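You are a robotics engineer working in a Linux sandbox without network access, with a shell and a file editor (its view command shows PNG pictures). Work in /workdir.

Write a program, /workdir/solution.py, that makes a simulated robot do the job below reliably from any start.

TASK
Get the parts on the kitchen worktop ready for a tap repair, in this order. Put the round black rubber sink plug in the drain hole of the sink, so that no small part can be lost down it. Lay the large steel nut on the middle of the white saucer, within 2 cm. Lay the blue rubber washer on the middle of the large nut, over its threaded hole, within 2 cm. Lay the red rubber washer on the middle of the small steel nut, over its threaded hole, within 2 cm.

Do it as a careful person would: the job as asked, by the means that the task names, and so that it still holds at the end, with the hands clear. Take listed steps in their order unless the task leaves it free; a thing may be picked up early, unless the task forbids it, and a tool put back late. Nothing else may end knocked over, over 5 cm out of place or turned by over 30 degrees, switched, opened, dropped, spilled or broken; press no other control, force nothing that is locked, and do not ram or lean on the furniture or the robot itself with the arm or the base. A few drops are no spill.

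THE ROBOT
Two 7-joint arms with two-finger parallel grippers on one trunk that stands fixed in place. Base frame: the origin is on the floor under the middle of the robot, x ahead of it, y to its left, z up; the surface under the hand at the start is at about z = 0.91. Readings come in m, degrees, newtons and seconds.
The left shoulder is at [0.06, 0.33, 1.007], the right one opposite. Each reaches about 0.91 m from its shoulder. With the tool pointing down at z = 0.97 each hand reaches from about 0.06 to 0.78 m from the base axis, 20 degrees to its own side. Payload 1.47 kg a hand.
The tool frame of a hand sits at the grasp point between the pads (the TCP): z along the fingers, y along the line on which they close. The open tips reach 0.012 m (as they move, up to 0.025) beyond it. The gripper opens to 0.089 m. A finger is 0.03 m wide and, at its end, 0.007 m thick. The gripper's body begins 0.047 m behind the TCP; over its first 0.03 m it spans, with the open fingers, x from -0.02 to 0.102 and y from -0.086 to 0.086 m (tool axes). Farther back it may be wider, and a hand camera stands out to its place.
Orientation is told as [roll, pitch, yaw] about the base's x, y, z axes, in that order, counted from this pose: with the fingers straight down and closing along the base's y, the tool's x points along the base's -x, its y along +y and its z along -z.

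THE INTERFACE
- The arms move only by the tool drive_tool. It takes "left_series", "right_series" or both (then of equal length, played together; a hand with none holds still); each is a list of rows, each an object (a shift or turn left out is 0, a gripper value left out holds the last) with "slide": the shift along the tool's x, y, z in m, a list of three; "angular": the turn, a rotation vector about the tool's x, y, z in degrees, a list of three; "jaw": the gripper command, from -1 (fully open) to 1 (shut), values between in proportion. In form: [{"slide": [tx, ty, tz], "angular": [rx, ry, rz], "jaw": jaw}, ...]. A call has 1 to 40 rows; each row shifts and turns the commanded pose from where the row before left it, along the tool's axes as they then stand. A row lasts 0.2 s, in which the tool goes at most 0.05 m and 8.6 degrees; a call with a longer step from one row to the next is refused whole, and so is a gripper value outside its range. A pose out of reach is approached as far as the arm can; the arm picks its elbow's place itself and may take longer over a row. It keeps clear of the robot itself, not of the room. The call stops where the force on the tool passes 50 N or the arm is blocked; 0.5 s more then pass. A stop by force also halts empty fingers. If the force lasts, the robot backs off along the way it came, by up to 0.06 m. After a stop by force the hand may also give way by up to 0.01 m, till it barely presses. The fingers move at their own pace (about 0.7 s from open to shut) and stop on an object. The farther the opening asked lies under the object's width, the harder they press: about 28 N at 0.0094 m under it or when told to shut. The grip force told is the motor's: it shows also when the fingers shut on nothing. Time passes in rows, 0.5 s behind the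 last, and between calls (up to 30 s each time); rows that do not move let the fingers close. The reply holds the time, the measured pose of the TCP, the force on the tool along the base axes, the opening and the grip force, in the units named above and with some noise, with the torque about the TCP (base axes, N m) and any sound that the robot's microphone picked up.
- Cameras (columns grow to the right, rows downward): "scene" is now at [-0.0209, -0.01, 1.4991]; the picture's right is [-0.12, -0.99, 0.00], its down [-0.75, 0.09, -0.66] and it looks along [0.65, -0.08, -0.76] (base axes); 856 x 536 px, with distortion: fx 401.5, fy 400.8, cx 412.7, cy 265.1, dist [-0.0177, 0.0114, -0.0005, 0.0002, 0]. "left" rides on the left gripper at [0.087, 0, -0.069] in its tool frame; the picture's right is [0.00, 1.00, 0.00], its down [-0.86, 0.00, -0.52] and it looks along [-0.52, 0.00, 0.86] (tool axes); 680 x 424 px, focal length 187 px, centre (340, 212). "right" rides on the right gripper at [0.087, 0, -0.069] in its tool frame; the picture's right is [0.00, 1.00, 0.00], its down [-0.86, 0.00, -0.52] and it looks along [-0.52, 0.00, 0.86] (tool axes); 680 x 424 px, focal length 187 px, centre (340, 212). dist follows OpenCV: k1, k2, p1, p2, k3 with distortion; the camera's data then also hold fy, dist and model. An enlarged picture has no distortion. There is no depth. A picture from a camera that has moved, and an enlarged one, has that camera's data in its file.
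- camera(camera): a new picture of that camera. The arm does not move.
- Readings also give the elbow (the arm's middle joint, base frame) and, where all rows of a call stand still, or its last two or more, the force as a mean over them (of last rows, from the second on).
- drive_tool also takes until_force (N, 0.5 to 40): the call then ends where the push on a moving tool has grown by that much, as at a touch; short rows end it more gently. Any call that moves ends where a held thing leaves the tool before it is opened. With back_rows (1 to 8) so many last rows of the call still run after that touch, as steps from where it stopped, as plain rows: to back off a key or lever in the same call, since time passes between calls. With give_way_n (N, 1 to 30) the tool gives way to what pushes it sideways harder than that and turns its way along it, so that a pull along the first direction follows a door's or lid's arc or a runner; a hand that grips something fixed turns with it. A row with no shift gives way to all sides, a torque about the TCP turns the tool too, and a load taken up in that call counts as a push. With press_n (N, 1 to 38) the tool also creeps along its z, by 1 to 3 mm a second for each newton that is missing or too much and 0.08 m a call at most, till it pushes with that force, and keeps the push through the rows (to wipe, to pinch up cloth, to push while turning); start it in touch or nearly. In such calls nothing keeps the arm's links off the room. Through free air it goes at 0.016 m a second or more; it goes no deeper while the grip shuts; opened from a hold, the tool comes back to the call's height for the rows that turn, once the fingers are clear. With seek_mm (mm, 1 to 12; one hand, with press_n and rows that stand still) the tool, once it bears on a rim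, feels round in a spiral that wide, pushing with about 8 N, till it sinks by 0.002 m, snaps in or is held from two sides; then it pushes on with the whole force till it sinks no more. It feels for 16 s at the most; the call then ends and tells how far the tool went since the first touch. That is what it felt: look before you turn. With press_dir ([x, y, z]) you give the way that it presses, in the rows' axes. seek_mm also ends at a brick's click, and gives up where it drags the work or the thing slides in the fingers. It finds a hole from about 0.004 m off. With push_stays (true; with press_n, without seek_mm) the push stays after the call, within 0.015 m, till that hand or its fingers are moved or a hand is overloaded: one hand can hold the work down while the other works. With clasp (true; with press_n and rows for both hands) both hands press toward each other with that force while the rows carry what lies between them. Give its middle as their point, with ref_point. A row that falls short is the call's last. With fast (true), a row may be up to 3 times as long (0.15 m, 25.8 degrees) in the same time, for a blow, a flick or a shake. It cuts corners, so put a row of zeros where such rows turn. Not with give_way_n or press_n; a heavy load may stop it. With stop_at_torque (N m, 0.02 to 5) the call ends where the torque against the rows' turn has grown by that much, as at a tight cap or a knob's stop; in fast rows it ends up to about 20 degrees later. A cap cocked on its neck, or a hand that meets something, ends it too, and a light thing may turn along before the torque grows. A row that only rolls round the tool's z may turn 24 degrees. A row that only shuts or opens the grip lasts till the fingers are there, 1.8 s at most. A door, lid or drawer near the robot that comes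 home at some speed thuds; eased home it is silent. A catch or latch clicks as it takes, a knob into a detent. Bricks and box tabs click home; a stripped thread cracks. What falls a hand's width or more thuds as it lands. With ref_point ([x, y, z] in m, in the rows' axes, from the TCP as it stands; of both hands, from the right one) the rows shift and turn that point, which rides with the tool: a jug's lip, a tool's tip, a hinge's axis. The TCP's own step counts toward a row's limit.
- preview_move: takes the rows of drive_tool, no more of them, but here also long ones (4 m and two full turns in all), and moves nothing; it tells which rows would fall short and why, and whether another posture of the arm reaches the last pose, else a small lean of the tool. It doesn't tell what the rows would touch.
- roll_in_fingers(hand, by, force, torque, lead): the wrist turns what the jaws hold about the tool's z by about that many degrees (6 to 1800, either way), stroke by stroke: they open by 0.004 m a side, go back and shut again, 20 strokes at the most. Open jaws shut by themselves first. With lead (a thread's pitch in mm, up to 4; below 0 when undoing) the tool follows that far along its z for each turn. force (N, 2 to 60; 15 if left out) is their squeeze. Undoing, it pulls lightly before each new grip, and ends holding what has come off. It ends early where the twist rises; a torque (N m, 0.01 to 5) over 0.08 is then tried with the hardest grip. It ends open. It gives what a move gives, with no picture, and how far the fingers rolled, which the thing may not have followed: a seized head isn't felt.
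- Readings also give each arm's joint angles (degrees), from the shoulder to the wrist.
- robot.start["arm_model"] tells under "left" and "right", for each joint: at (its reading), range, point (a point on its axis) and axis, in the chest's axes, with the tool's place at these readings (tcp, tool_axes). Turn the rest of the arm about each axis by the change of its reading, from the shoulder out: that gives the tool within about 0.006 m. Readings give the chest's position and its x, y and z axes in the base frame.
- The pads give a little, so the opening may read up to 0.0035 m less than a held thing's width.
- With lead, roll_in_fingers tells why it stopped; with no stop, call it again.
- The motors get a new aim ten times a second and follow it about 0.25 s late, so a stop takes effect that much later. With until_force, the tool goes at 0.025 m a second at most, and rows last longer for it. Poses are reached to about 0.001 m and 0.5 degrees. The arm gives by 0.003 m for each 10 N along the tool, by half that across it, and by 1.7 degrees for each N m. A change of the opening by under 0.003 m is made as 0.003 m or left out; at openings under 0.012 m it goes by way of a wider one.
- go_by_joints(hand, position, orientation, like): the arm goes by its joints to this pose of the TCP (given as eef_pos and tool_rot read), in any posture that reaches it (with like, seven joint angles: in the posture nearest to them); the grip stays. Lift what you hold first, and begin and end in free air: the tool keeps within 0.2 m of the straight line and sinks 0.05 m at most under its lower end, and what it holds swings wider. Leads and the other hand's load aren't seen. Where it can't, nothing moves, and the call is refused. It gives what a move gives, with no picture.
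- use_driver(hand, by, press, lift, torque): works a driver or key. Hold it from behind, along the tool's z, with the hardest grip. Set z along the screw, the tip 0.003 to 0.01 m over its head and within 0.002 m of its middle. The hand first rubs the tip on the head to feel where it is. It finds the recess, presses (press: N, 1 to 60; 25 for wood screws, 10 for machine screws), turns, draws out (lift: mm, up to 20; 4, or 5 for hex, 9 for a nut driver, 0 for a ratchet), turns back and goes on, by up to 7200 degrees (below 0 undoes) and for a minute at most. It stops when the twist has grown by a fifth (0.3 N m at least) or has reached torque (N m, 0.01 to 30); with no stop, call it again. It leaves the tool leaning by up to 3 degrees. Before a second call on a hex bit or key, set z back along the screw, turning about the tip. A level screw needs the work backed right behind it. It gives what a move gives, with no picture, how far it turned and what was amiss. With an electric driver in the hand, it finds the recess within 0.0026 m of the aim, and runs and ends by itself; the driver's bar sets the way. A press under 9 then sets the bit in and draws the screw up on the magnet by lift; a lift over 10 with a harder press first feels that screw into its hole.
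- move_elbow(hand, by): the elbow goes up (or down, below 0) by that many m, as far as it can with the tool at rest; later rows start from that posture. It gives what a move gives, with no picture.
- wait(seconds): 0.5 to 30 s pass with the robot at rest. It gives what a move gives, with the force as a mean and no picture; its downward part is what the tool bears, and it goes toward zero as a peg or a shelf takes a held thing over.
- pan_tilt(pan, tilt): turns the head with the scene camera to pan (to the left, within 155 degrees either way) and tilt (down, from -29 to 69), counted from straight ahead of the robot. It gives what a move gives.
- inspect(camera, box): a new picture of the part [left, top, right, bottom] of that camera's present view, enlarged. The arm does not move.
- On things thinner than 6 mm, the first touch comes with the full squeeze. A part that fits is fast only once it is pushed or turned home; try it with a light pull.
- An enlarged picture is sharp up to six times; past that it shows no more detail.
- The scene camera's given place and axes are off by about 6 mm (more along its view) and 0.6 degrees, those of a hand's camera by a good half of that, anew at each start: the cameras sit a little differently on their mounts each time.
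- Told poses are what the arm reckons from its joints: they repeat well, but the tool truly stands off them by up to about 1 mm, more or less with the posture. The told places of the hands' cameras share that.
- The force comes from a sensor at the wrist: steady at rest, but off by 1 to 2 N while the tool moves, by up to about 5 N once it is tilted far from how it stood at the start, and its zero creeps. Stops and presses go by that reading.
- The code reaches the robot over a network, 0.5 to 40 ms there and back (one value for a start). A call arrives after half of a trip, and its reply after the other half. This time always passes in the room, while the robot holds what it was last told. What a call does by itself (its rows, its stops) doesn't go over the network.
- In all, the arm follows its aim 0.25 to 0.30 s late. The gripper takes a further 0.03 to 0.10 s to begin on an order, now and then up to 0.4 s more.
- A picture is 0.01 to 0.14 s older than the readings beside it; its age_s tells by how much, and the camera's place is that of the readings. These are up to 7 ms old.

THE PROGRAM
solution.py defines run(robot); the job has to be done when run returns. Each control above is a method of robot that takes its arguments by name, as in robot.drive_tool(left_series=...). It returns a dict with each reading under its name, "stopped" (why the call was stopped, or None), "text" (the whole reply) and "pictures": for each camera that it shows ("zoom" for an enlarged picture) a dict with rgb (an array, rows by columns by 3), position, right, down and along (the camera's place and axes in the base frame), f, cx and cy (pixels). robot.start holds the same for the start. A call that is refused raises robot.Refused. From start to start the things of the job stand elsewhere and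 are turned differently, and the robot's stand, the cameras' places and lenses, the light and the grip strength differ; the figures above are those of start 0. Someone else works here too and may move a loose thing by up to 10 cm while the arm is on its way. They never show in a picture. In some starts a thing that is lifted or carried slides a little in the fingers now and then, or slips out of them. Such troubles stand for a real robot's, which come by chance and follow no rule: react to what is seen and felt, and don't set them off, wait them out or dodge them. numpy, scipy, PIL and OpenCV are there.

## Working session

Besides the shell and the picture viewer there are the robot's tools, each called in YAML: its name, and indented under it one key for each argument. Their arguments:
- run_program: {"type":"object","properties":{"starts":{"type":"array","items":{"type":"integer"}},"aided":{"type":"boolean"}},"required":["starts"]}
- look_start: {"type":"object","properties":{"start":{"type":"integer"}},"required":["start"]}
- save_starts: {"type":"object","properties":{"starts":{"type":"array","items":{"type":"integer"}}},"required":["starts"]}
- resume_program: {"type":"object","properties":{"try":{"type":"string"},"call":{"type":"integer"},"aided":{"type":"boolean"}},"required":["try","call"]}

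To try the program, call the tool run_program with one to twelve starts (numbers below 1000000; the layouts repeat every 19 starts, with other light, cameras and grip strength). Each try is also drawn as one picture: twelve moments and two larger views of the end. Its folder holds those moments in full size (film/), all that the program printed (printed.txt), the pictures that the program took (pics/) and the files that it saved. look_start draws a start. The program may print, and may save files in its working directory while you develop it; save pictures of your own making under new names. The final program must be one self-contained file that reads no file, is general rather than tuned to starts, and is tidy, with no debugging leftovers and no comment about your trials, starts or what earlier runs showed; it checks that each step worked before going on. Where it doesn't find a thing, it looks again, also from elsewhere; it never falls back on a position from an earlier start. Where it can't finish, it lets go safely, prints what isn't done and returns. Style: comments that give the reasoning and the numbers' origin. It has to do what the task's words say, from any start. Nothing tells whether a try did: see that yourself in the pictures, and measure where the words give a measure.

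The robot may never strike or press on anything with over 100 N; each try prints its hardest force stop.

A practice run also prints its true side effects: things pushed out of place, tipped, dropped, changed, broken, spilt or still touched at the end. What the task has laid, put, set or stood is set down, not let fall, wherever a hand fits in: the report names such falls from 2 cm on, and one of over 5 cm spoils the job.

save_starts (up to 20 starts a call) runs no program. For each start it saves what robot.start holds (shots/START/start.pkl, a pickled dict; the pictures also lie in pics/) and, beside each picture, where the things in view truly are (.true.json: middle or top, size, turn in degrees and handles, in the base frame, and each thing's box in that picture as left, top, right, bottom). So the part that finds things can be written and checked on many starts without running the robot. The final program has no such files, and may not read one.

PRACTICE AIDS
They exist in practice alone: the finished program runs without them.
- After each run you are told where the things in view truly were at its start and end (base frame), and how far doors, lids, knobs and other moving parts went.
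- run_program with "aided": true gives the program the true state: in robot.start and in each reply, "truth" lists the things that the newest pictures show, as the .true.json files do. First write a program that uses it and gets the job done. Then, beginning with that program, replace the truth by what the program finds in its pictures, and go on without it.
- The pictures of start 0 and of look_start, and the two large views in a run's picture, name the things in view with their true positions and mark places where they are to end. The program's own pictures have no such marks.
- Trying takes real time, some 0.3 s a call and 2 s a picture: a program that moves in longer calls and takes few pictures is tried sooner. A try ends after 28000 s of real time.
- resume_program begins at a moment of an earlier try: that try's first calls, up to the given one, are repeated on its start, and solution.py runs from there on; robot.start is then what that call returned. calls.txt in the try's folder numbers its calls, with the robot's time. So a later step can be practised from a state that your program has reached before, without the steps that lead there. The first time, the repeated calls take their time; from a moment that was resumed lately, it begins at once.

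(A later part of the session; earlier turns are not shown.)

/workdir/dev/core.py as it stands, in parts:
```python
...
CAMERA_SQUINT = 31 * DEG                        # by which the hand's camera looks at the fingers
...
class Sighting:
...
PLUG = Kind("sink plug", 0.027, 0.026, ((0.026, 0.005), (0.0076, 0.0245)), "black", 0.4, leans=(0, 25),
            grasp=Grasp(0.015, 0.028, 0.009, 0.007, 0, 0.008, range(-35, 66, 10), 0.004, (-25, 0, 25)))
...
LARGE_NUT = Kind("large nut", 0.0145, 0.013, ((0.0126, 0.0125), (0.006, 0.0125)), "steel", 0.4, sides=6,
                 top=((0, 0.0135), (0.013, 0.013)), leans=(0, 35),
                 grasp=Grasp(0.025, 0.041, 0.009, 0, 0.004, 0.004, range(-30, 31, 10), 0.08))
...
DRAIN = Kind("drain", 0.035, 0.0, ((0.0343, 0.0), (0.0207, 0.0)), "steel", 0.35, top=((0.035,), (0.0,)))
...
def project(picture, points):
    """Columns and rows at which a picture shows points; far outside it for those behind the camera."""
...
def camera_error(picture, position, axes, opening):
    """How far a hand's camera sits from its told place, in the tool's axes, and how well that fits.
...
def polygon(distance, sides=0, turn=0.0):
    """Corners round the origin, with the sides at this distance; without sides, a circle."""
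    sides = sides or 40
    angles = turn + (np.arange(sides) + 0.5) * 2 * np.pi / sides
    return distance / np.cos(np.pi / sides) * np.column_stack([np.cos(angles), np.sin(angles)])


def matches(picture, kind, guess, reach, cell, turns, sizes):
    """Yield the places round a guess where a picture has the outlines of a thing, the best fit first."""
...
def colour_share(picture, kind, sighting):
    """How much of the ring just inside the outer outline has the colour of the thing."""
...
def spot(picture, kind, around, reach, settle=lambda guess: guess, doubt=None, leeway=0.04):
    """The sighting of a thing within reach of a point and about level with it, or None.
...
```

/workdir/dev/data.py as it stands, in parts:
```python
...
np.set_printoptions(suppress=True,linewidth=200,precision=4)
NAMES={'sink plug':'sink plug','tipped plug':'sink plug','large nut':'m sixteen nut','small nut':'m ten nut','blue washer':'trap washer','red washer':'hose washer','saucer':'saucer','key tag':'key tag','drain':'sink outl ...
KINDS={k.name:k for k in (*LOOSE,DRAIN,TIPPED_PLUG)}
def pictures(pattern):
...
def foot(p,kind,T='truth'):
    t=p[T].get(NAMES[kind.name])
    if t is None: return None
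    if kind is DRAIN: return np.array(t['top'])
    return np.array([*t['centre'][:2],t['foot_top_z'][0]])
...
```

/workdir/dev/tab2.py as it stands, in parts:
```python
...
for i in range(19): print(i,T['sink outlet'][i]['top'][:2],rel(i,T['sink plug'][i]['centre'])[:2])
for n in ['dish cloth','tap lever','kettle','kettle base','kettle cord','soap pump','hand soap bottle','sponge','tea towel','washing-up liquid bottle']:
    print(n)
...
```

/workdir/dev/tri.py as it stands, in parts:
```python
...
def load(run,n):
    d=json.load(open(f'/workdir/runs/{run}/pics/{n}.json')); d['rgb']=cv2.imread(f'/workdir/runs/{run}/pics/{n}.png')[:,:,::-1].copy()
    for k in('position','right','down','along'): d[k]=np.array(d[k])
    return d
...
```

View /workdir/runs/031_start265/film.png

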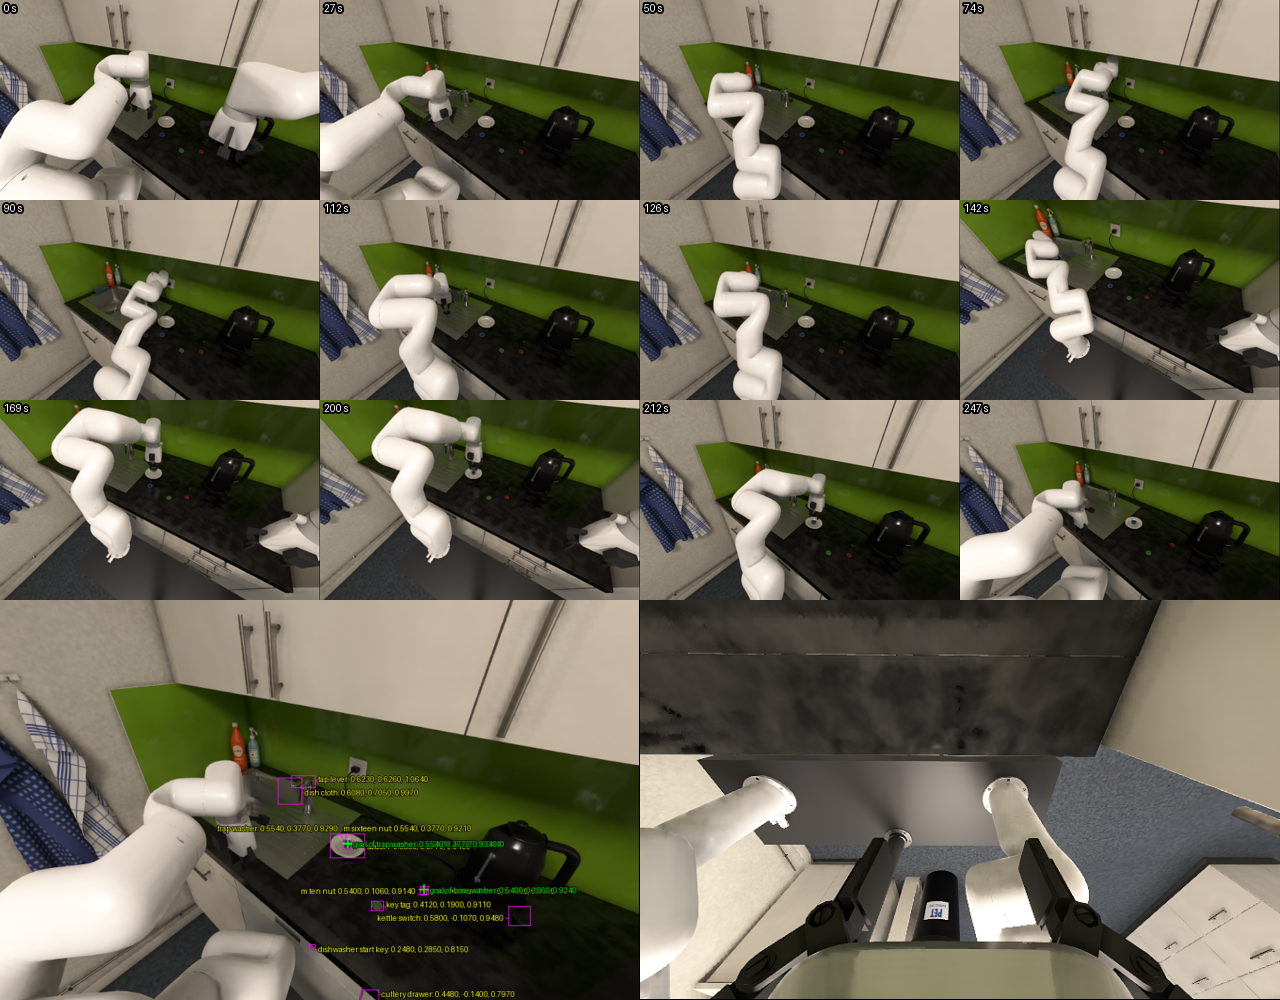

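View /workdir/runs/031_start268/film.png

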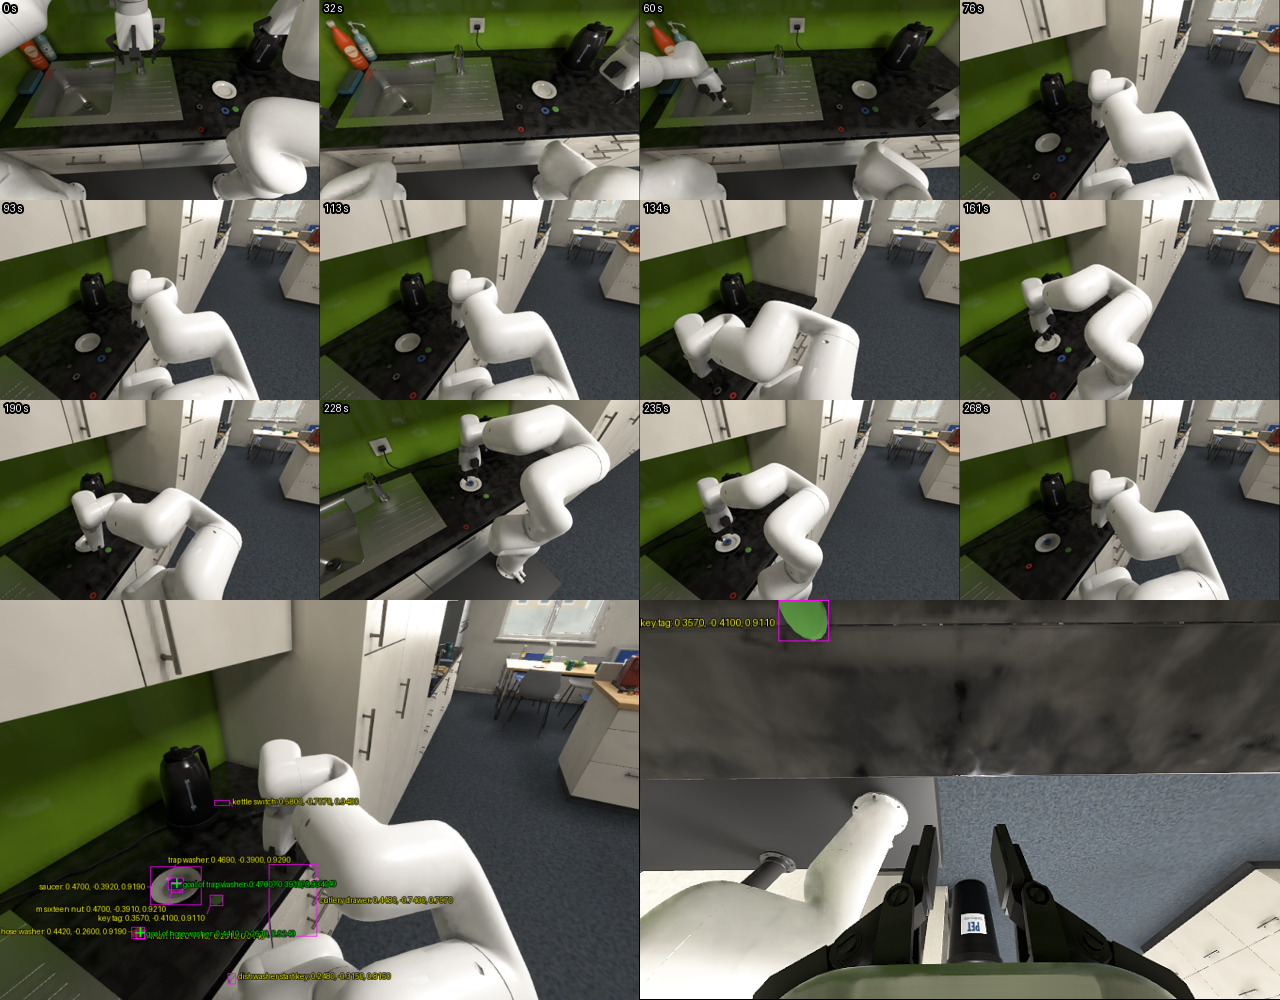

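```bash
cd /workdir/runs; ls 030_start249/pics | grep png | tr '\n' ' '; echo; cat 030_start249/verb.txt | head -8; python3 - <<'E'
import cv2,numpy as np,glob,json
def tile(fs,out,cols=3,w=420):
    ims=[]
    for f in fs:
        im=cv2.imread(f); im=cv2.resize(im,(w,int(w*424/680)),interpolation=cv2.INTER_AREA)
        im=(255*(im/255)**0.7).astype(np.uint8)
        cv2.putText(im,f.replace('/pics','').replace('_zoom.png','').replace('start',''),(4,16),0,.5,(0,255,255),1); ims.append(im)
    while len(ims)%cols: ims.append(ims[0]*0)
    cv2.imwrite(out,np.vstack([np.hstack(ims[i:i+cols]) for i in range(0,len(ims),cols)]))
fs=[]
for d in ('030_start249','031_start265','031_start268','031_start266'):
    c=[]
    for f in sorted(glob.glob(d+'/pics/*_zoom.json')):
        j=json.load(open(f))
        if j['position'][2]<1.0: c.append(f.replace('.json','.png'))
    print(d,c); fs+=c[-1:]
fs+=['030_start249/film/'+[x for x in sorted(__import__('os').listdir('030_start249/film')) if '186' in x][0],'031_start268/film/09_228s.png']
tile(fs,'/workdir/dev/t.png')
E
```

```text
000_left.png 000_right.png 000_scene.png 001_left.png 002_right.png 018_zoom.png 019_zoom.png 020_zoom.png 021_zoom.png 022_zoom.png 024_zoom.png 026_scene.png 027_zoom.png 028_zoom.png 029_zoom.png 030_zoom.png 032_scene.png 033_zoom.png 035_scene.png 036_zoom.png 041_zoom.png 046_zoom.png 048_zoom.png 049_zoom.png 051_zoom.png 063_zoom.png 072_zoom.png 081_zoom.png 082_zoom.png 084_zoom.png 093_zoom.png 096_zoom.png 097_zoom.png 098_zoom.png 106_zoom.png 107_zoom.png 111_zoom.png 112_zoom.png 114_zoom.png 124_zoom.png 125_zoom.png 127_zoom.png 135_zoom.png 136_zoom.png 138_scene.png 139_zoom.png 140_zoom.png 142_scene.png 143_zoom.png 144_zoom.png 145_zoom.png 146_zoom.png 147_zoom.png 149_scene.png 150_zoom.png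 152_scene.png 153_zoom.png 155_zoom.png 158_zoom.png 159_zoom.png 161_zoom.png 171_zoom.png 172_zoom.png 173_zoom.png 181_zoom.png 
  #6 l [-0.302  0.09   1.1  ] [0. 0. 0.] m 0.039
  #10 r [-0.302 -0.87   1.02 ] [0. 0. 0.] m 0.041
  #12 l [-0.049  0.     0.915] [0. 0. 0.] m 0.067
  #34 l [-0.026 -0.37   1.034] [ 0. 20.  0.] m 0.071
  #38 l [ 0.183 -0.155  1.034] [280.  20.   0.] m 0.066
  #40 l [ 0.19  -0.222  0.983] [-93.  36.  -1.] m 0.033
  #52 l [-0.022  0.016  0.838] [-36.  36.  -0.] m 0.033
  #64 l [-0.245  0.175  1.02 ] [0. 0. 0.] m 0.040
030_start249 ['030_start249/pics/018_zoom.png', '030_start249/pics/019_zoom.png', '030_start249/pics/030_zoom.png', '030_start249/pics/063_zoom.png', '030_start249/pics/072_zoom.png']
031_start265 ['031_start265/pics/073_zoom.png', '031_start265/pics/082_zoom.png']
031_start268 ['031_start268/pics/018_zoom.png', '031_start268/pics/019_zoom.png', '031_start268/pics/030_zoom.png', '031_start268/pics/063_zoom.png', '031_start268/pics/073_zoom.png']
031_start266 ['031_start266/pics/018_zoom.png', '031_start266/pics/019_zoom.png', '031_start266/pics/041_zoom.png', '031_start266/pics/051_zoom.png']
```

View /workdir/dev/t.png

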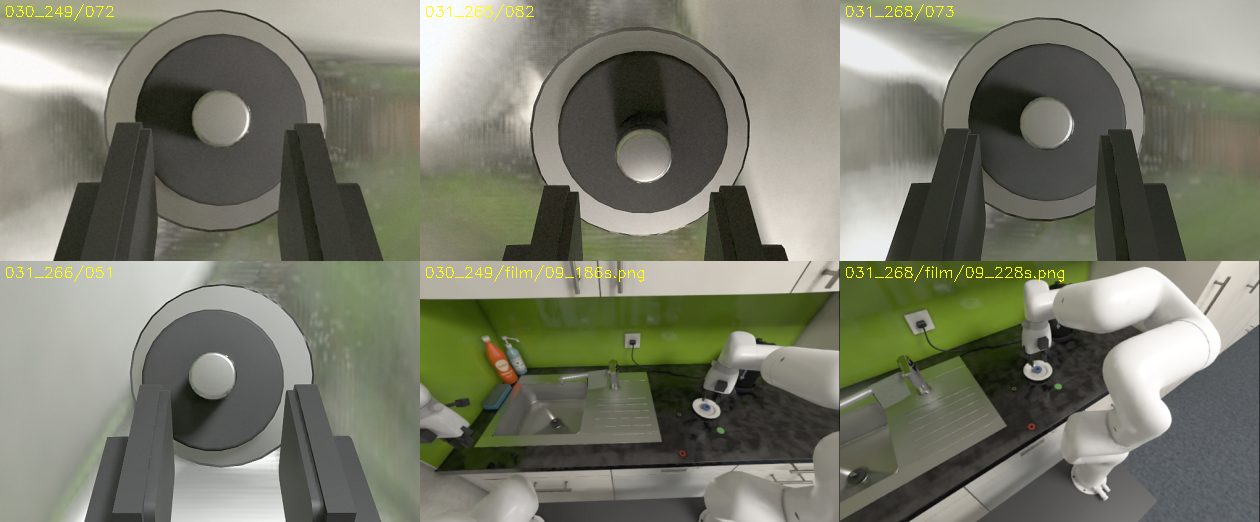

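```bash
cd /workdir/dev; export OMP_NUM_THREADS=1; cat > /tmp/fl.py <<'E'
import sys; sys.path.insert(0,'/workdir/dev')
from data import *
FL=replace(DRAIN,outlines=DRAIN.outlines[:1],least_fit=0.1)
def drain(s):
    for k in range(s%19,210,19):
        for f in glob.glob(f'/workdir/shots/{k}/pics/*.true.json'):
            T=json.load(open(f)); T=T if isinstance(T,list) else T['things']
            for t in T:
                if t['name']=='sink outlet': return np.array(t['top'])
            for t in T:
                if t['name']=='tap lever': return np.array([t['centre'][0]-.098,t['centre'][1]+.319,.767])
fs=[]
for p in pictures('030_'):
    if p['cam']=='scene' or not p['file'].endswith('zoom.png'): continue
    s=int(p['run'].split('start')[-1]); D=drain(s)
    if np.linalg.norm(p['tcp']-D)>.17: continue
    qs=p['queries']
    u,v=project(p,D[None])
    if not(0<u[0]<680 and 0<v[0]<424): continue
    r=spot(p,FL,D,.012); r2=spot(p,DRAIN,D,.012); pl=spot(p,PLUG,D,.012)
    print(p['id'],'hold' if p['holding'] else '    ',round(p['tcp'][2],3),'flange',None if r is None else ((r.foot-D)[:2]*1000).round(1),r and round(r.fit,2),r and round(r.size,2),'| drain',None if r2 is None else ((r2.foot-D)[:2]*1000).round(1),r2 and round(r2.fit,2),'| plug',None if pl is None else ((pl.foot-D)[:2]*1000).round(1))
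    if p['holding']: fs.append(p['id'])
print(' '.join(fs))
E
python3 /tmp/fl.py
```

```text
030_246/085 hold 0.843 flange None None None | drain None None | plug None
030_246/094      0.844 flange [4.1 0.1] 0.47 0.96 | drain None None | plug [-0.3  2.1]
030_247/019      0.915 flange [ 1.9 -0.9] 0.66 0.99 | drain [ 1.6 -0.7] 0.74 | plug None
030_247/041 hold 0.846 flange [-11.8  -2.5] 0.14 0.96 | drain None None | plug None
030_247/051      0.846 flange [-0.4  4.8] 0.26 0.96 | drain None None | plug [ 1.3 -1.9]
030_248/019      0.914 flange [0.7 2.5] 0.69 1.03 | drain [0.2 2.5] 0.76 | plug None
030_248/040 hold 0.842 flange [-10.8  -5.9] 0.12 0.97 | drain None None | plug None
030_248/049      0.841 flange [-1.   3.1] 0.65 1.04 | drain None None | plug [-3.2  1.2]
030_248/067      0.841 flange [-1.1  3.4] 0.64 1.04 | drain None None | plug [-2.9  1.4]
030_249/019      0.917 flange [ 2.4 -0.9] 0.68 1.0 | drain [ 2.  -0.8] 0.75 | plug None
030_249/030      0.917 flange [ 2.4 -0.9] 0.64 1.0 | drain [ 2.1 -0.6] 0.72 | plug None
030_249/063 hold 0.838 flange [-0.4 13.3] 0.11 1.03 | drain None None | plug None
030_249/072      0.837 flange [-6.3  0.7] 0.25 0.99 | drain None None | plug [-0.3 -2.9]
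030_250/019      0.914 flange [-3.9 -3.9] 0.65 0.96 | drain [-4.2 -3.8] 0.74 | plug None
030_250/039 hold 0.847 flange [-10.3  10.4] 0.12 1.03 | drain None None | plug None
030_250/049      0.846 flange [-1.3 -3.2] 0.39 0.96 | drain None None | plug [-3.1 -2.4]
030_251/023      0.914 flange [ 1.3 -0.6] 0.74 1.03 | drain [ 1.1 -0.5] 0.8 | plug None
030_251/044 hold 0.843 flange [-14.4 -10.3] 0.14 0.96 | drain None None | plug None
030_251/054      0.839 flange [-1.9 -2.3] 0.45 1.01 | drain None None | plug [-2.6 -3.7]
030_252/019      0.914 flange [1.3 1.8] 0.69 0.99 | drain [0.9 2.1] 0.76 | plug None
030_252/040 hold 0.846 flange [-9.8 -6.7] 0.13 0.99 | drain None None | plug None
030_252/049      0.847 flange [3.  1.2] 0.59 1.0 | drain None None | plug [2.6 3. ]
030_253/019      0.914 flange [-2.7  2.2] 0.69 1.03 | drain [-3.1  2.5] 0.77 | plug None
030_253/039 hold 0.85 flange [-3.8  5. ] 0.29 1.01 | drain None None | plug None
030_253/049      0.849 flange [-2.7  4.1] 0.49 1.03 | drain None None | plug [-3.   4.4]
030_254/019      0.914 flange [-0.4  2.2] 0.74 1.01 | drain [-0.7  2.2] 0.79 | plug None
030_254/044 hold 0.841 flange [-2.4 -1.4] 0.17 1.01 | drain None None | plug None
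030_254/053      0.84 flange [-8.9 -5.9] 0.27 1.0 | drain None None | plug [-1.8 -0.7]
030_255/019      0.913 flange [-3.  -1.7] 0.74 1.0 | drain [-3.4 -1.8] 0.78 | plug None
030_255/033      0.913 flange [-2.8 -1.4] 0.76 1.0 | drain [-3.  -1.6] 0.79 | plug None
030_255/065 hold 0.839 flange [-8.  14.1] 0.17 1.04 | drain None None | plug None
030_255/074      0.838 flange [-11.3   1. ] 0.24 0.96 | drain None None | plug [-3.6 -0.2]
030_256/019      0.914 flange [-2.4 -1.6] 0.74 0.97 | drain [-2.9 -1.6] 0.8 | plug None
030_256/059 hold 0.837 flange None None None | drain None None | plug None
030_256/068      0.837 flange [-9.6  0.9] 0.21 0.96 | drain None None | plug [-2.6 -2.4]
030_258/019      0.916 flange [ 1.1 -0.2] 0.74 1.03 | drain [ 0.5 -0.2] 0.76 | plug None
030_258/032      0.916 flange [1.2 0.1] 0.69 1.03 | drain [0.8 0.1] 0.75 | plug None
030_258/104 hold 0.842 flange [0.5 0.3] 0.19 1.03 | drain None None | plug None
030_258/113      0.85 flange [0.4 0.4] 0.63 1.03 | drain None None | plug [1.5 0.4]
030_246/085 030_247/041 030_248/040 030_249/063 030_250/039 030_251/044 030_252/040 030_253/039 030_254/044 030_255/065 030_256/059 030_258/104
```

```bash
cd /workdir/dev; export OMP_NUM_THREADS=1; cat check.py; cat > /tmp/fl2.py <<'E'
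import sys; sys.path.insert(0,'/workdir/dev')
exec(open('/tmp/fl.py').read().split('fs=[]')[0])
cal={}
for p in pictures('030_'):
    if p['cam']=='scene' or not p['file'].endswith('zoom.png'): continue
    s=int(p['run'].split('start')[-1]); D=drain(s); key=(s,p['cam'])
    if np.linalg.norm(p['tcp']-D)>.17: continue
    if key not in cal:
        cal[key]=camera_error(p,p['tcp'],p['axes'],p['w']); print('cal',s,(cal[key][0]*1000).round(1),round(cal[key][1],2)); continue
    p['position']=p['position']+p['axes']@cal[key][0]
    u,v=project(p,D[None])
    if not(0<u[0]<680 and 0<v[0]<424): continue
    r=spot(p,FL,D,.012); pl=spot(p,PLUG,D,.012)
    print(p['id'],'hold' if p['holding'] else '    ',round(p['tcp'][2],3),'flange',None if r is None else ((r.foot-D)[:2]*1000).round(1),r and round(r.fit,2),r and round(r.size,2),'| plug',None if pl is None else ((pl.foot-D)[:2]*1000).round(1), pl and round(pl.size,2))
E
python3 /tmp/fl2.py
```

```text
# prints every sighting next to the truth (aided runs); the program itself does not use the truth
_NAMES={'sink plug':'sink plug','tipped plug':'sink plug','large nut':'m sixteen nut','small nut':'m ten nut','blue washer':'trap washer','red washer':'hose washer','saucer':'saucer','key tag':'key tag','drain':'sink outlet'}
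_spot = spot
def spot(picture, kind, around, reach, *a, **k):
    s = _spot(picture, kind, around, reach, *a, **k)
    QUERIES.append((picture['call'], kind.name, np.array(around), reach, np.array(picture['position']), s and (s.foot, s.turn, s.size, s.fit, s.lean)))
    return s
cal 246 [-2.2 -0.2  1.2] 0.36
030_246/094      0.844 flange [2.9 0. ] 0.43 0.96 | plug [-1.6  1.7] 1.01
cal 247 [-1.4 -0.2  0.8] 0.58
030_247/019      0.915 flange [ 1.  -0.7] 0.67 1.0 | plug None None
030_247/041 hold 0.846 flange [-13.1  -5.7] 0.15 1.04 | plug None None
030_247/051      0.846 flange [-0.9  5.5] 0.26 0.96 | plug [ 0.8 -1.4] 0.99
cal 248 [-1.4  2.8  6.8] 0.67
030_248/019      0.914 flange [ 0.4 -0.5] 0.7 1.0 | plug None None
030_248/040 hold 0.842 flange [-8.6 -9.3] 0.12 0.96 | plug None None
030_248/049      0.841 flange [1.3 0.1] 0.62 1.0 | plug [-0.5 -1.9] 0.99
030_248/067      0.841 flange [1.4 0.2] 0.62 1.0 | plug [-0.2 -1.7] 0.99
cal 249 [-2.4 -0.4  0.4] 0.56
030_249/019      0.917 flange [ 0.  -0.6] 0.68 1.0 | plug None None
030_249/030      0.917 flange [ 0.  -0.5] 0.64 1.0 | plug None None
030_249/063 hold 0.838 flange [ 0.2 14.2] 0.11 1.03 | plug None None
030_249/072      0.837 flange [-7.4  2.3] 0.25 0.96 | plug [-1.4 -1.7] 1.0
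cal 250 [ 4.4 -3.4 -4. ] 0.72
030_250/019      0.914 flange [-0.2 -0.5] 0.68 1.0 | plug None None
030_250/039 hold 0.847 flange [-12.1  -9.2] 0.13 1.01 | plug None None
030_250/049      0.846 flange [ 0.8 -0.7] 0.53 1.0 | plug [-0.6  0.2] 0.99
cal 251 [-2.  -1.   7.9] 0.58
030_251/023      0.914 flange [ 0.2 -0.5] 0.71 0.99 | plug None None
030_251/044 hold 0.843 flange [-1.3 -1.4] 0.25 0.99 | plug None None
030_251/054      0.839 flange [-7.8 -5.3] 0.27 0.99 | plug [-0.7 -1.1] 0.99
cal 252 [-1.   0.6 -0.9] 0.62
030_252/019      0.914 flange [0.3 1.3] 0.7 1.0 | plug None None
030_252/040 hold 0.846 flange [-11.5  -6.7] 0.13 0.99 | plug None None
030_252/049      0.847 flange [1.7 1.1] 0.57 1.0 | plug [1.3 2.8] 1.0
cal 253 [1.4 1.7 6. ] 0.62
030_253/019      0.914 flange [-0.5  0.4] 0.7 0.99 | plug None None
030_253/039 hold 0.85 flange [-0.6  1.1] 0.28 0.97 | plug None None
030_253/049      0.849 flange [1.4 0.9] 0.72 1.0 | plug [0.9 0.2] 1.0
cal 254 [-0.2  2.   2.2] 0.67
030_254/019      0.914 flange [-0.   0.3] 0.75 1.0 | plug None None
cal 254 [1.2 0.7 4.1] 0.41
030_254/053      0.84 flange [-5.7 -4.2] 0.27 0.99 | plug [1.3 1.2] 1.0
cal 255 [ 2.4 -2.  -0.8] 0.66
030_255/019      0.913 flange [-0.7  0.2] 0.74 1.0 | plug None None
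030_255/033      0.913 flange [-0.6  0.5] 0.77 1.0 | plug None None
030_255/065 hold 0.839 flange [-6.  15.2] 0.16 1.04 | plug None None
030_255/074      0.838 flange [-9.   1.6] 0.26 0.96 | plug [-1.5  1.1] 0.99
cal 256 [ 2.7 -1.7 -4.4] 0.74
030_256/019      0.914 flange [-0.6  0.2] 0.75 1.0 | plug None None
030_256/059 hold 0.837 flange None None None | plug None None
030_256/068      0.837 flange [-8.4  2.2] 0.23 0.96 | plug [-2.  -0.8] 1.0
cal 258 [-1.4  0.7  4.8] 0.59
030_258/019      0.916 flange [ 0.5 -0.9] 0.72 1.0 | plug None None
030_258/032      0.916 flange [ 0.4 -0.6] 0.7 1.0 | plug None None
030_258/104 hold 0.842 flange [ 1.4 -0. ] 0.19 0.99 | plug None None
030_258/113      0.85 flange [1.9 0.8] 0.62 1.0 | plug [3.1 1. ] 0.99
```

```bash
cd /workdir/dev; export OMP_NUM_THREADS=1; cat > /tmp/fl3.py <<'E'
import sys; sys.path.insert(0,'/workdir/dev')
exec(open('/tmp/fl.py').read().split('fs=[]')[0])
cal={}; ims=[]
for p in pictures('030_'):
    if p['cam']=='scene' or not p['file'].endswith('zoom.png'): continue
    s=int(p['run'].split('start')[-1]); D=drain(s); key=(s,p['cam'])
    if np.linalg.norm(p['tcp']-D)>.17: continue
    if key not in cal:
        cal[key]=camera_error(p,p['tcp'],p['axes'],p['w']); continue
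    p['position']=p['position']+p['axes']@cal[key][0]
    u,v=project(p,D[None])
    if not(0<u[0]<680 and 0<v[0]<424) or p['tcp'][2]>.9: continue
    out=[]
    for cell in (.0021,.00086):
        m=list(islice(matches(p,FL,Sighting(D),.012,cell,[0],[.97,.985,1,1.015,1.03]),2))
        out.append([(((x.foot-D)[:2]*1000).round(1).tolist(),round(float(x.fit),2),round(float(colour_share(p,FL,x)),2)) for x in m])
    print(p['id'],'hold' if p['holding'] else '    ',*out)
    if len(ims)<8:
        im=p['rgb'][:,:,::-1].copy(); u,v=project(p,D+np.insert(polygon(.0343),2,0,axis=1))
        for a,b in zip(u,v): cv2.circle(im,(int(a),int(b)),2,(0,0,255),-1)
        ims.append(cv2.resize(im,(340,212),interpolation=cv2.INTER_AREA))
cv2.imwrite('t.png',np.vstack([np.hstack(ims[:4]),np.hstack(ims[4:])]))
E
python3 /tmp/fl3.py
```

```text
030_246/094      [([4.8, 0.7], 0.27, 1.0), ([-10.1, 1.9], 0.24, 1.0)] [([0.5, 0.7], 0.53, 1.0), ([-2.4, -5.7], 0.3, 1.0)]
030_247/041 hold [([-10.6, 12.1], 0.11, 1.0), ([-12.1, -4.0], 0.11, 1.0)] [([-0.5, 0.7], 0.16, 1.0), ([-12.0, -4.2], 0.1, 1.0)]
030_247/051      [([-6.8, 3.7], 0.22, 1.0), ([-2.4, -9.0], 0.13, 1.0)] [([1.9, 0.1], 0.51, 1.0), ([-0.2, 5.7], 0.25, 1.0)]
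030_248/040 hold [([-8.7, 10.6], 0.12, 0.93), ([-9.5, -10.3], 0.09, 0.93)] [([-0.6, 0.3], 0.24, 0.9), ([-8.7, -9.6], 0.11, 0.97)]
030_248/049      [([2.8, 0.1], 0.26, 1.0)] [([1.2, 0.0], 0.61, 1.0), ([-4.1, 5.5], 0.31, 1.0)]
030_248/067      [([1.0, -0.0], 0.43, 1.0)] [([1.4, 0.3], 0.64, 1.0), ([-3.3, 6.0], 0.34, 1.0)]
030_249/063 hold [([1.1, 12.0], 0.06, 1.0), ([-12.2, -5.8], 0.04, 1.0)] [([-1.6, -0.1], 0.12, 1.0), ([-7.2, 3.3], 0.07, 1.0)]
030_249/072      [([-8.3, 1.4], 0.19, 1.0), ([5.2, 5.1], 0.06, 1.0)] [([0.3, -0.5], 0.43, 1.0), ([-7.4, 2.3], 0.25, 1.0)]
030_250/039 hold [([-8.9, 11.3], 0.12, 1.0), ([-11.7, -9.1], 0.11, 1.0)] [([-0.7, -0.3], 0.25, 1.0), ([-11.7, -9.1], 0.12, 1.0)]
030_250/049      [([3.1, -3.5], 0.24, 1.0), ([-9.0, 0.1], 0.19, 1.0)] [([0.7, -0.5], 0.56, 1.0), ([-5.4, -5.7], 0.29, 1.0)]
030_251/044 hold [([-4.7, -3.9], 0.18, 1.0), ([10.2, 6.5], 0.03, 1.0)] [([-1.5, -1.5], 0.25, 1.0), ([-7.3, -4.1], 0.12, 1.0)]
030_251/054      [([-9.1, -5.5], 0.29, 1.0), ([7.5, -2.9], 0.16, 1.0)] [([0.3, 0.2], 0.53, 1.0), ([-7.8, -5.3], 0.26, 1.0)]
030_252/040 hold [([-9.0, 10.8], 0.13, 1.0), ([-11.1, -7.4], 0.1, 1.0)] [([-0.1, 0.9], 0.24, 1.0), ([-11.3, -6.9], 0.13, 1.0)]
030_252/049      [([3.5, -2.5], 0.3, 1.0), ([-8.9, 3.0], 0.15, 1.0)] [([1.7, 1.1], 0.6, 1.0), ([-3.9, -2.8], 0.3, 1.0)]
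030_253/039 hold [([-0.8, 0.9], 0.14, 1.0)] [([-0.4, 1.1], 0.3, 1.0), ([-6.8, -10.6], 0.08, 1.0)]
030_253/049      [([3.8, -0.0], 0.39, 1.0), ([-8.5, -4.4], 0.21, 1.0)] [([1.3, 1.0], 0.71, 1.0), ([-5.3, -4.4], 0.34, 1.0)]
030_254/053      [([-6.0, -3.9], 0.25, 1.0), ([7.7, -3.0], 0.14, 1.0)] [([0.8, 0.8], 0.47, 1.0), ([-5.7, -4.2], 0.27, 1.0)]
030_255/065 hold [([-9.6, 11.7], 0.12, 1.0), ([-11.7, -7.4], 0.1, 1.0)] [([-1.7, 0.6], 0.22, 1.0), ([-8.7, 11.5], 0.12, 1.0)]
030_255/074      [([-9.4, 1.5], 0.23, 1.0), ([5.4, 8.8], 0.1, 1.0)] [([0.1, -0.4], 0.46, 1.0), ([-9.3, 2.0], 0.24, 1.0)]
030_256/059 hold [([1.3, 11.9], 0.06, 1.0), ([-12.0, -7.3], 0.02, 1.0)] [([-0.8, -0.6], 0.13, 1.0), ([-7.1, 1.6], 0.06, 1.0)]
030_256/068      [([-9.0, 1.4], 0.19, 1.0), ([5.7, 6.5], 0.07, 1.0)] [([0.7, -1.5], 0.46, 1.0), ([-8.7, 2.2], 0.23, 1.0)]
030_258/104 hold [([-0.2, -2.1], 0.14, 0.97)] [([1.0, -0.6], 0.19, 0.97), ([6.3, 4.7], 0.06, 0.97)]
030_258/113      [([1.4, 0.1], 0.34, 1.0)] [([1.9, 0.8], 0.64, 1.0), ([4.4, 6.5], 0.31, 1.0)]
```

View /workdir/dev/t.png

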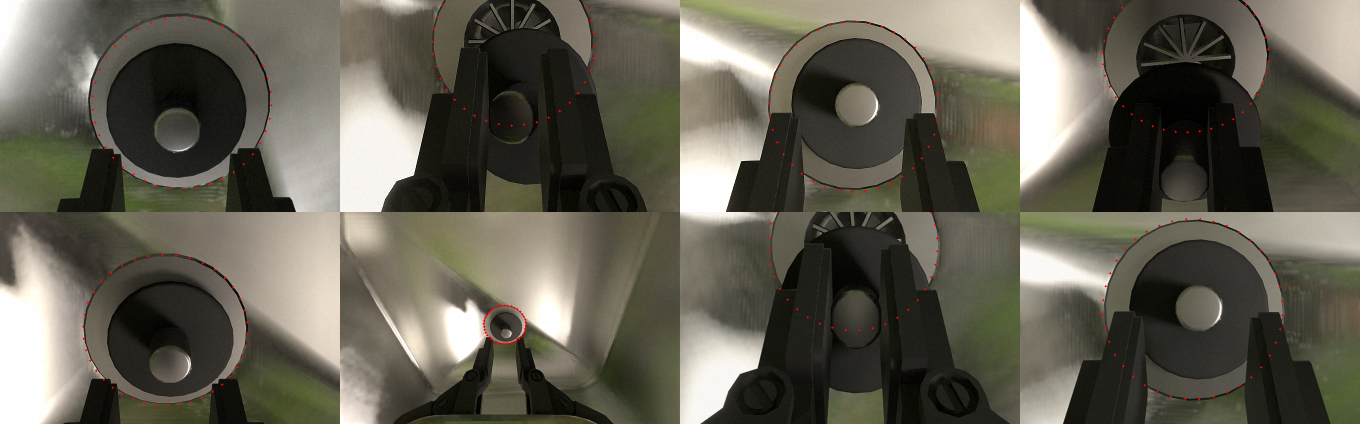

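```bash
cd /workdir/dev; export OMP_NUM_THREADS=1; sed -n 10,56p ../runs/031_start266/calls.txt | cut -c1-200; cat > /tmp/fl4.py <<'E'
import sys; sys.path.insert(0,'/workdir/dev')
from data import *
FL=replace(DRAIN,outlines=DRAIN.outlines[:1],least_fit=0.1)
D=np.array([.525,.295,.767])
def load(n):
    f=f'/workdir/runs/031_start266/pics/{n}_zoom'; p=json.load(open(f+'.json')); p['rgb']=cv2.imread(f+'.png')[:,:,::-1].copy()
    for k in('position','right','down','along'): p[k]=np.array(p[k],float)
    c,s=np.cos(CAMERA_SQUINT),np.sin(CAMERA_SQUINT)
    return p
for n in ('018','019','041','051'):
    p=load(n); print(n,p['position'],p['along'],p['right'])
    m=next(matches(p,FL,Sighting(D),.012,.00086,[0],[.94,.955,.97,.985,1,1.015,1.03,1.045,1.06])); print(' flange',((m.foot-D)*1000).round(1),m.fit,m.size)
    pl=spot(p,PLUG,D,.012,leeway=.08); print(' plug',pl and ((pl.foot-D)*1000).round(1),pl and pl.size)
E
python3 /tmp/fl4.py
```

```text
10 37.6 s move_elbow
11 51.0 s drive_tool
12 52.4 s drive_tool
13 52.4 s inspect
14 52.6 s inspect
15 52.8 s inspect
16 56.8 s drive_tool
17 58.8 s drive_tool
18 62.6 s drive_tool
19 62.6 s inspect
20 62.9 s inspect
21 64.6 s drive_tool
22 64.6 s inspect
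23 67.4 s drive_tool
24 69.1 s drive_tool
25 70.1 s drive_tool
26 71.0 s drive_tool
27 72.9 s drive_tool
28 79.7 s drive_tool
29 88.9 s drive_tool
30 91.1 s drive_tool
31 91.1 s inspect
32 92.3 s drive_tool
33 93.6 s drive_tool
34 95.5 s drive_tool
35 96.7 s drive_tool
36 98.0 s drive_tool
37 99.4 s drive_tool
38 101.1 s drive_tool
39 101.1 s inspect
40 103.0 s inspect
41 107.3 s drive_tool
42 110.3 s drive_tool
43 121.0 s drive_tool
44 121.8 s move_elbow
45 123.0 s drive_tool
46 125.4 s drive_tool
47 125.4 s inspect
48 125.7 s inspect
49 127.4 s drive_tool
50 127.4 s inspect
51 130.1 s drive_tool
52 132.0 s drive_tool
53 132.7 s drive_tool
54 133.7 s drive_tool
55 134.6 s drive_tool
56 136.5 s drive_tool
018 [0.559  0.2937 0.9826] [-0.5163 -0.003  -0.8565] [-0.0005 -1.      0.0038]
 flange [-11.2 -11.2   0. ] 0.0 0.94
 plug None None
019 [0.559  0.2937 0.9826] [-0.5163 -0.003  -0.8565] [-0.0005 -1.      0.0038]
 flange [ 2.6 -2.5  0. ] 0.7641165256500244 1
 plug None None
041 [0.5257 0.3075 0.9518] [-0.0286 -0.14   -0.9897] [-0.9778  0.2098 -0.0015]
 flange [-4.5 -2.   0. ] 0.18472659587860107 1
 plug None None
051 [0.5261 0.3064 0.9519] [-0.0292 -0.1381 -0.99  ] [-0.9783  0.2075 -0.0001]
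 flange [-4.5 -2.4  0. ] 0.6052517890930176 1
 plug [-1.4 -0.7  0. ] 1.0
```

```bash
cd /workdir/dev; export OMP_NUM_THREADS=1; cat > /tmp/miss.py <<'E'
import sys; sys.path.insert(0,'/workdir/dev')
from data import *
def load(f):
    p=json.load(open(f)); p['rgb']=cv2.imread(f.replace('.json','.png'))[:,:,::-1].copy()
    for k in('position','right','down','along'): p[k]=np.array(p[k],float)
    return p
ims=[]
for s,N in ((261,(.276,-.333,.91)),(268,(.373,-.243,.91))):
    N=np.array(N); row=[]
    for f in sorted(glob.glob(f'/workdir/runs/031_start{s}/pics/*_zoom.json')):
        p=load(f)
        if np.linalg.norm(p['position']-N)<.2:
            r=spot(p,LARGE_NUT,N,.11); print(s,f[-13:-10],p['position'],r and (r.foot.round(4),round(r.fit,2)))
            im=cv2.resize(p['rgb'][:,:,::-1],(255,159),interpolation=cv2.INTER_AREA); im=(255*(im/255)**.7).astype(np.uint8); cv2.putText(im,f'{s}/{f[-13:-10]}',(3,14),0,.45,(0,255,255),1); row.append(im)
    row=(row+[row[0]*0]*5)[1:6]; ims.append(np.hstack(row))
cv2.imwrite('t.png',np.vstack(ims))
E
python3 /tmp/miss.py
```

```text
261 058 [ 0.2697 -0.3955  1.063 ] (array([ 0.2771, -0.3328,  0.91  ]), np.float64(0.67))
261 060 [ 0.2854 -0.4001  1.0641] (array([ 0.2763, -0.3328,  0.91  ]), np.float64(0.7))
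261 080 [ 0.2655 -0.2469  1.049 ] (array([ 0.2721, -0.3839,  0.91  ]), np.float64(0.88))
261 081 [ 0.2656 -0.2472  1.049 ] None
261 082 [ 0.2657 -0.2473  1.0491] (array([ 0.2718, -0.3835,  0.91  ]), np.float64(0.72))
261 084 [ 0.3546 -0.413   1.0492] (array([ 0.2767, -0.3837,  0.91  ]), np.float64(0.5))
261 085 [ 0.3546 -0.4128  1.0492] (array([ 0.2769, -0.3837,  0.91  ]), np.float64(0.88))
261 087 [ 0.3556 -0.414   1.0491] (array([ 0.2771, -0.3836,  0.91  ]), np.float64(0.89))
261 140 [ 0.375  -0.2951  1.0446] None
261 141 [ 0.3753 -0.2951  1.0447] None
261 143 [ 0.3754 -0.2951  1.0447] None
268 084 [ 0.4668 -0.2465  1.0498] (array([ 0.3689, -0.2465,  0.91  ]), np.float64(0.75))
268 085 [ 0.4665 -0.2469  1.0498] (array([ 0.3688, -0.2467,  0.91  ]), np.float64(0.75))
268 087 [ 0.4604 -0.2435  1.0493] (array([ 0.369 , -0.2466,  0.91  ]), np.float64(0.73))
268 098 [ 0.4166 -0.1684  1.0488] None
268 099 [ 0.4169 -0.1686  1.049 ] None
268 100 [ 0.4169 -0.1686  1.0491] (array([ 0.3197, -0.2122,  0.91  ]), np.float64(0.56))
268 102 [ 0.3732 -0.1411  1.0494] (array([ 0.3217, -0.2139,  0.91  ]), np.float64(0.51))
268 103 [ 0.373  -0.1412  1.0496] (array([ 0.3221, -0.2137,  0.91  ]), np.float64(0.75))
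268 105 [ 0.3728 -0.1401  1.0493] (array([ 0.3223, -0.2134,  0.91  ]), np.float64(0.77))
268 129 [ 0.3998 -0.2845  1.0447] None
268 130 [ 0.3999 -0.2845  1.045 ] None
268 133 [ 0.3923 -0.2847  1.0447] None
268 198 [ 0.3464 -0.2024  1.0442] None
268 199 [ 0.3466 -0.2027  1.0444] None
268 201 [ 0.348  -0.2027  1.0442] None
268 213 [ 0.5116 -0.2477  1.054 ] None
```

View /workdir/dev/t.png

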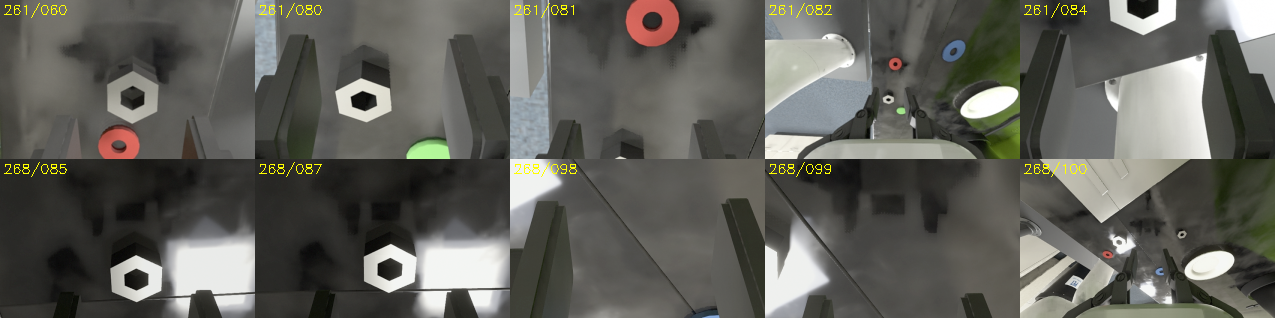

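```bash
cd /workdir/dev; export OMP_NUM_THREADS=1; cat > /tmp/fl5.py <<'E'
import sys; sys.path.insert(0,'/workdir/dev')
exec(open('/tmp/fl.py').read().split('fs=[]')[0])
cal={}; ims=[]
for p in (p for r in ('019_','030_') for p in pictures(r)):
    if p['cam']=='scene' or not p['file'].endswith('zoom.png'): continue
    s=int(p['run'].split('start')[-1]); D=drain(s); key=(s,p['cam'])
    if np.linalg.norm(p['tcp']-D)>.17: continue
    if key not in cal:
        cal[key]=camera_error(p,p['tcp'],p['axes'],p['w']); continue
    p['position']=p['position']+p['axes']@cal[key][0]
    u,v=project(p,D[None])
    if not(0<u[0]<680 and 0<v[0]<424) or p['tcp'][2]>.9: continue
    out=[]
    for K in (FL,DRAIN):
        m=list(islice(matches(p,K,Sighting(D),.011,.00086,[0],[1]),2))
        out.append([(((x.foot-D)[:2]*1000).round(1).tolist(),round(float(x.fit),2)) for x in m])
    print(p['id'],'hold' if p['holding'] else '    ',*out)
E
python3 /tmp/fl5.py
```

```text
019_209/035 hold [([-0.1, 0.2], 0.18), ([-5.5, -3.0], 0.09)] [([-0.1, 0.5], 0.13), ([-8.9, -11.0], 0.09)]
019_209/044      [([0.1, 0.4], 0.43), ([-5.7, -3.0], 0.25)] [([0.0, 0.3], 0.25), ([-5.7, -2.4], 0.24)]
019_219/037 hold [([-0.8, -1.2], 0.16), ([-10.7, -10.0], 0.13)] [([-0.2, -0.5], 0.3), ([5.9, 1.6], 0.09)]
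019_219/046      [([-0.1, 0.0], 0.48), ([-9.3, -2.6], 0.23)] [([0.1, -0.2], 0.27), ([5.9, 2.5], 0.18)]
019_220/098 hold [([1.6, -0.2], 0.21), ([-3.6, -4.8], 0.08)] [([1.3, -0.1], 0.22), ([-10.8, 6.9], 0.05)]
019_220/107      [([2.0, 0.1], 0.61), ([7.3, 4.4], 0.29)] [([2.0, 0.1], 0.33), ([8.0, -5.0], 0.26)]
019_221/068 hold [([-1.0, 0.1], 0.14), ([-10.1, -8.2], 0.12)] [([1.1, -0.3], 0.24), ([-10.7, -6.5], 0.08)]
019_221/077      [([1.8, -0.0], 0.55), ([-4.3, 6.1], 0.26)] [([1.9, 0.0], 0.36), ([-4.4, 5.4], 0.22)]
019_222/062 hold [([-10.7, -9.9], 0.12), ([-1.6, -0.8], 0.11)] [([-0.4, -0.0], 0.24), ([-10.4, -10.0], 0.1)]
019_222/072      [([1.0, -0.5], 0.49), ([-6.3, -3.5], 0.24)] [([1.0, -0.5], 0.26), ([8.5, 0.8], 0.2)]
019_223/035 hold [([-2.6, -0.3], 0.25), ([2.7, -0.4], 0.1)] [([-1.2, -0.5], 0.34), ([4.3, -0.8], 0.06)]
019_223/045      [([-1.6, -0.3], 0.56), ([-7.2, 4.4], 0.35)] [([0.6, -0.3], 0.37), ([-6.9, 4.1], 0.27)]
019_224/035 hold [([-0.1, -0.1], 0.21), ([-10.7, -8.4], 0.16)] [([0.3, 0.5], 0.28), ([-10.8, -8.1], 0.1)]
019_224/045      [([1.3, -0.5], 0.47), ([-7.1, -1.8], 0.25)] [([1.3, -0.6], 0.25), ([-6.4, -1.5], 0.23)]
030_246/094      [([0.5, 0.4], 0.5), ([-1.7, 8.6], 0.27)] [([3.6, 3.5], 0.3), ([2.8, -3.8], 0.29)]
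030_247/041 hold [([-4.0, 3.0], 0.12), ([-10.8, -7.3], 0.08)] [([0.9, 0.3], 0.16), ([-10.0, 10.7], 0.08)]
030_247/051      [([1.8, 0.1], 0.48), ([-5.7, 3.8], 0.25)] [([1.8, 0.1], 0.26), ([-5.4, 3.1], 0.21)]
030_248/040 hold [([-1.4, 0.5], 0.2), ([3.7, 0.4], 0.12)] [([0.5, -0.1], 0.32), ([-9.7, -10.4], 0.06)]
030_248/049      [([1.3, -0.0], 0.61), ([-4.5, 6.6], 0.28)] [([1.3, 0.1], 0.39), ([-4.2, 6.3], 0.25)]
030_248/067      [([1.4, 0.4], 0.63), ([-3.4, 6.9], 0.29)] [([1.5, 0.4], 0.4), ([-3.4, 6.5], 0.25)]
030_249/063 hold [([-0.1, -0.8], 0.09), ([-5.6, 2.2], 0.07)] [([0.6, -1.4], 0.12), ([-10.1, -10.6], 0.07)]
030_249/072      [([0.2, -0.5], 0.43), ([-8.3, 2.7], 0.22)] [([0.2, -0.5], 0.24), ([-7.2, 3.2], 0.21)]
030_250/039 hold [([-1.4, -0.2], 0.18), ([-9.1, 10.6], 0.11)] [([-0.2, -0.6], 0.3), ([-10.9, -9.9], 0.07)]
030_250/049      [([0.8, -0.6], 0.56), ([4.5, 6.1], 0.26)] [([1.0, -0.6], 0.31), ([3.9, 5.4], 0.24)]
030_251/044 hold [([-2.0, -1.8], 0.21), ([-7.5, -4.6], 0.12)] [([-1.5, -1.1], 0.22), ([-10.9, -9.5], 0.06)]
030_251/054      [([0.2, 0.2], 0.53), ([-8.0, -5.5], 0.26)] [([0.2, 0.2], 0.29), ([-7.2, -5.2], 0.22)]
030_252/040 hold [([0.2, 0.3], 0.18), ([-10.8, -8.1], 0.12)] [([0.4, 0.6], 0.3), ([-10.7, 9.9], 0.08)]
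030_252/049      [([1.7, 1.2], 0.6), ([0.9, -4.6], 0.26)] [([1.8, 1.1], 0.34), ([5.1, 8.0], 0.24)]
030_253/039 hold [([0.8, 1.3], 0.18), ([-4.4, 2.1], 0.07)] [([0.4, 0.7], 0.26), ([5.0, -4.4], 0.04)]
030_253/049      [([1.3, 1.0], 0.71), ([-5.0, -5.8], 0.31)] [([1.5, 0.8], 0.43), ([-1.7, 9.0], 0.28)]
030_254/053      [([0.7, 0.7], 0.47), ([-5.7, -4.6], 0.27)] [([0.7, 0.8], 0.25), ([-5.5, -4.2], 0.24)]
030_255/065 hold [([-0.2, 0.0], 0.13), ([-7.6, 3.8], 0.08)] [([-1.1, 0.4], 0.25), ([-10.8, -9.3], 0.08)]
030_255/074      [([-0.0, -0.4], 0.45), ([-10.1, 3.2], 0.23)] [([0.0, -0.4], 0.24), ([-9.1, 3.6], 0.22)]
030_256/059 hold [([-0.1, -0.9], 0.1), ([-6.8, 1.5], 0.06)] [([-0.2, -1.0], 0.15), ([-10.5, -10.3], 0.06)]
030_256/068      [([0.6, -1.5], 0.44), ([-8.6, 4.1], 0.2)] [([0.6, -1.5], 0.24), ([-7.7, 4.1], 0.2)]
030_258/104 hold [([2.0, 0.7], 0.19), ([-1.6, -4.4], 0.07)] [([1.0, 0.1], 0.21), ([10.5, -10.2], 0.06)]
030_258/113      [([2.0, 0.8], 0.64), ([5.0, 7.5], 0.28)] [([2.0, 0.8], 0.35), ([-1.3, 7.0], 0.25)]
```

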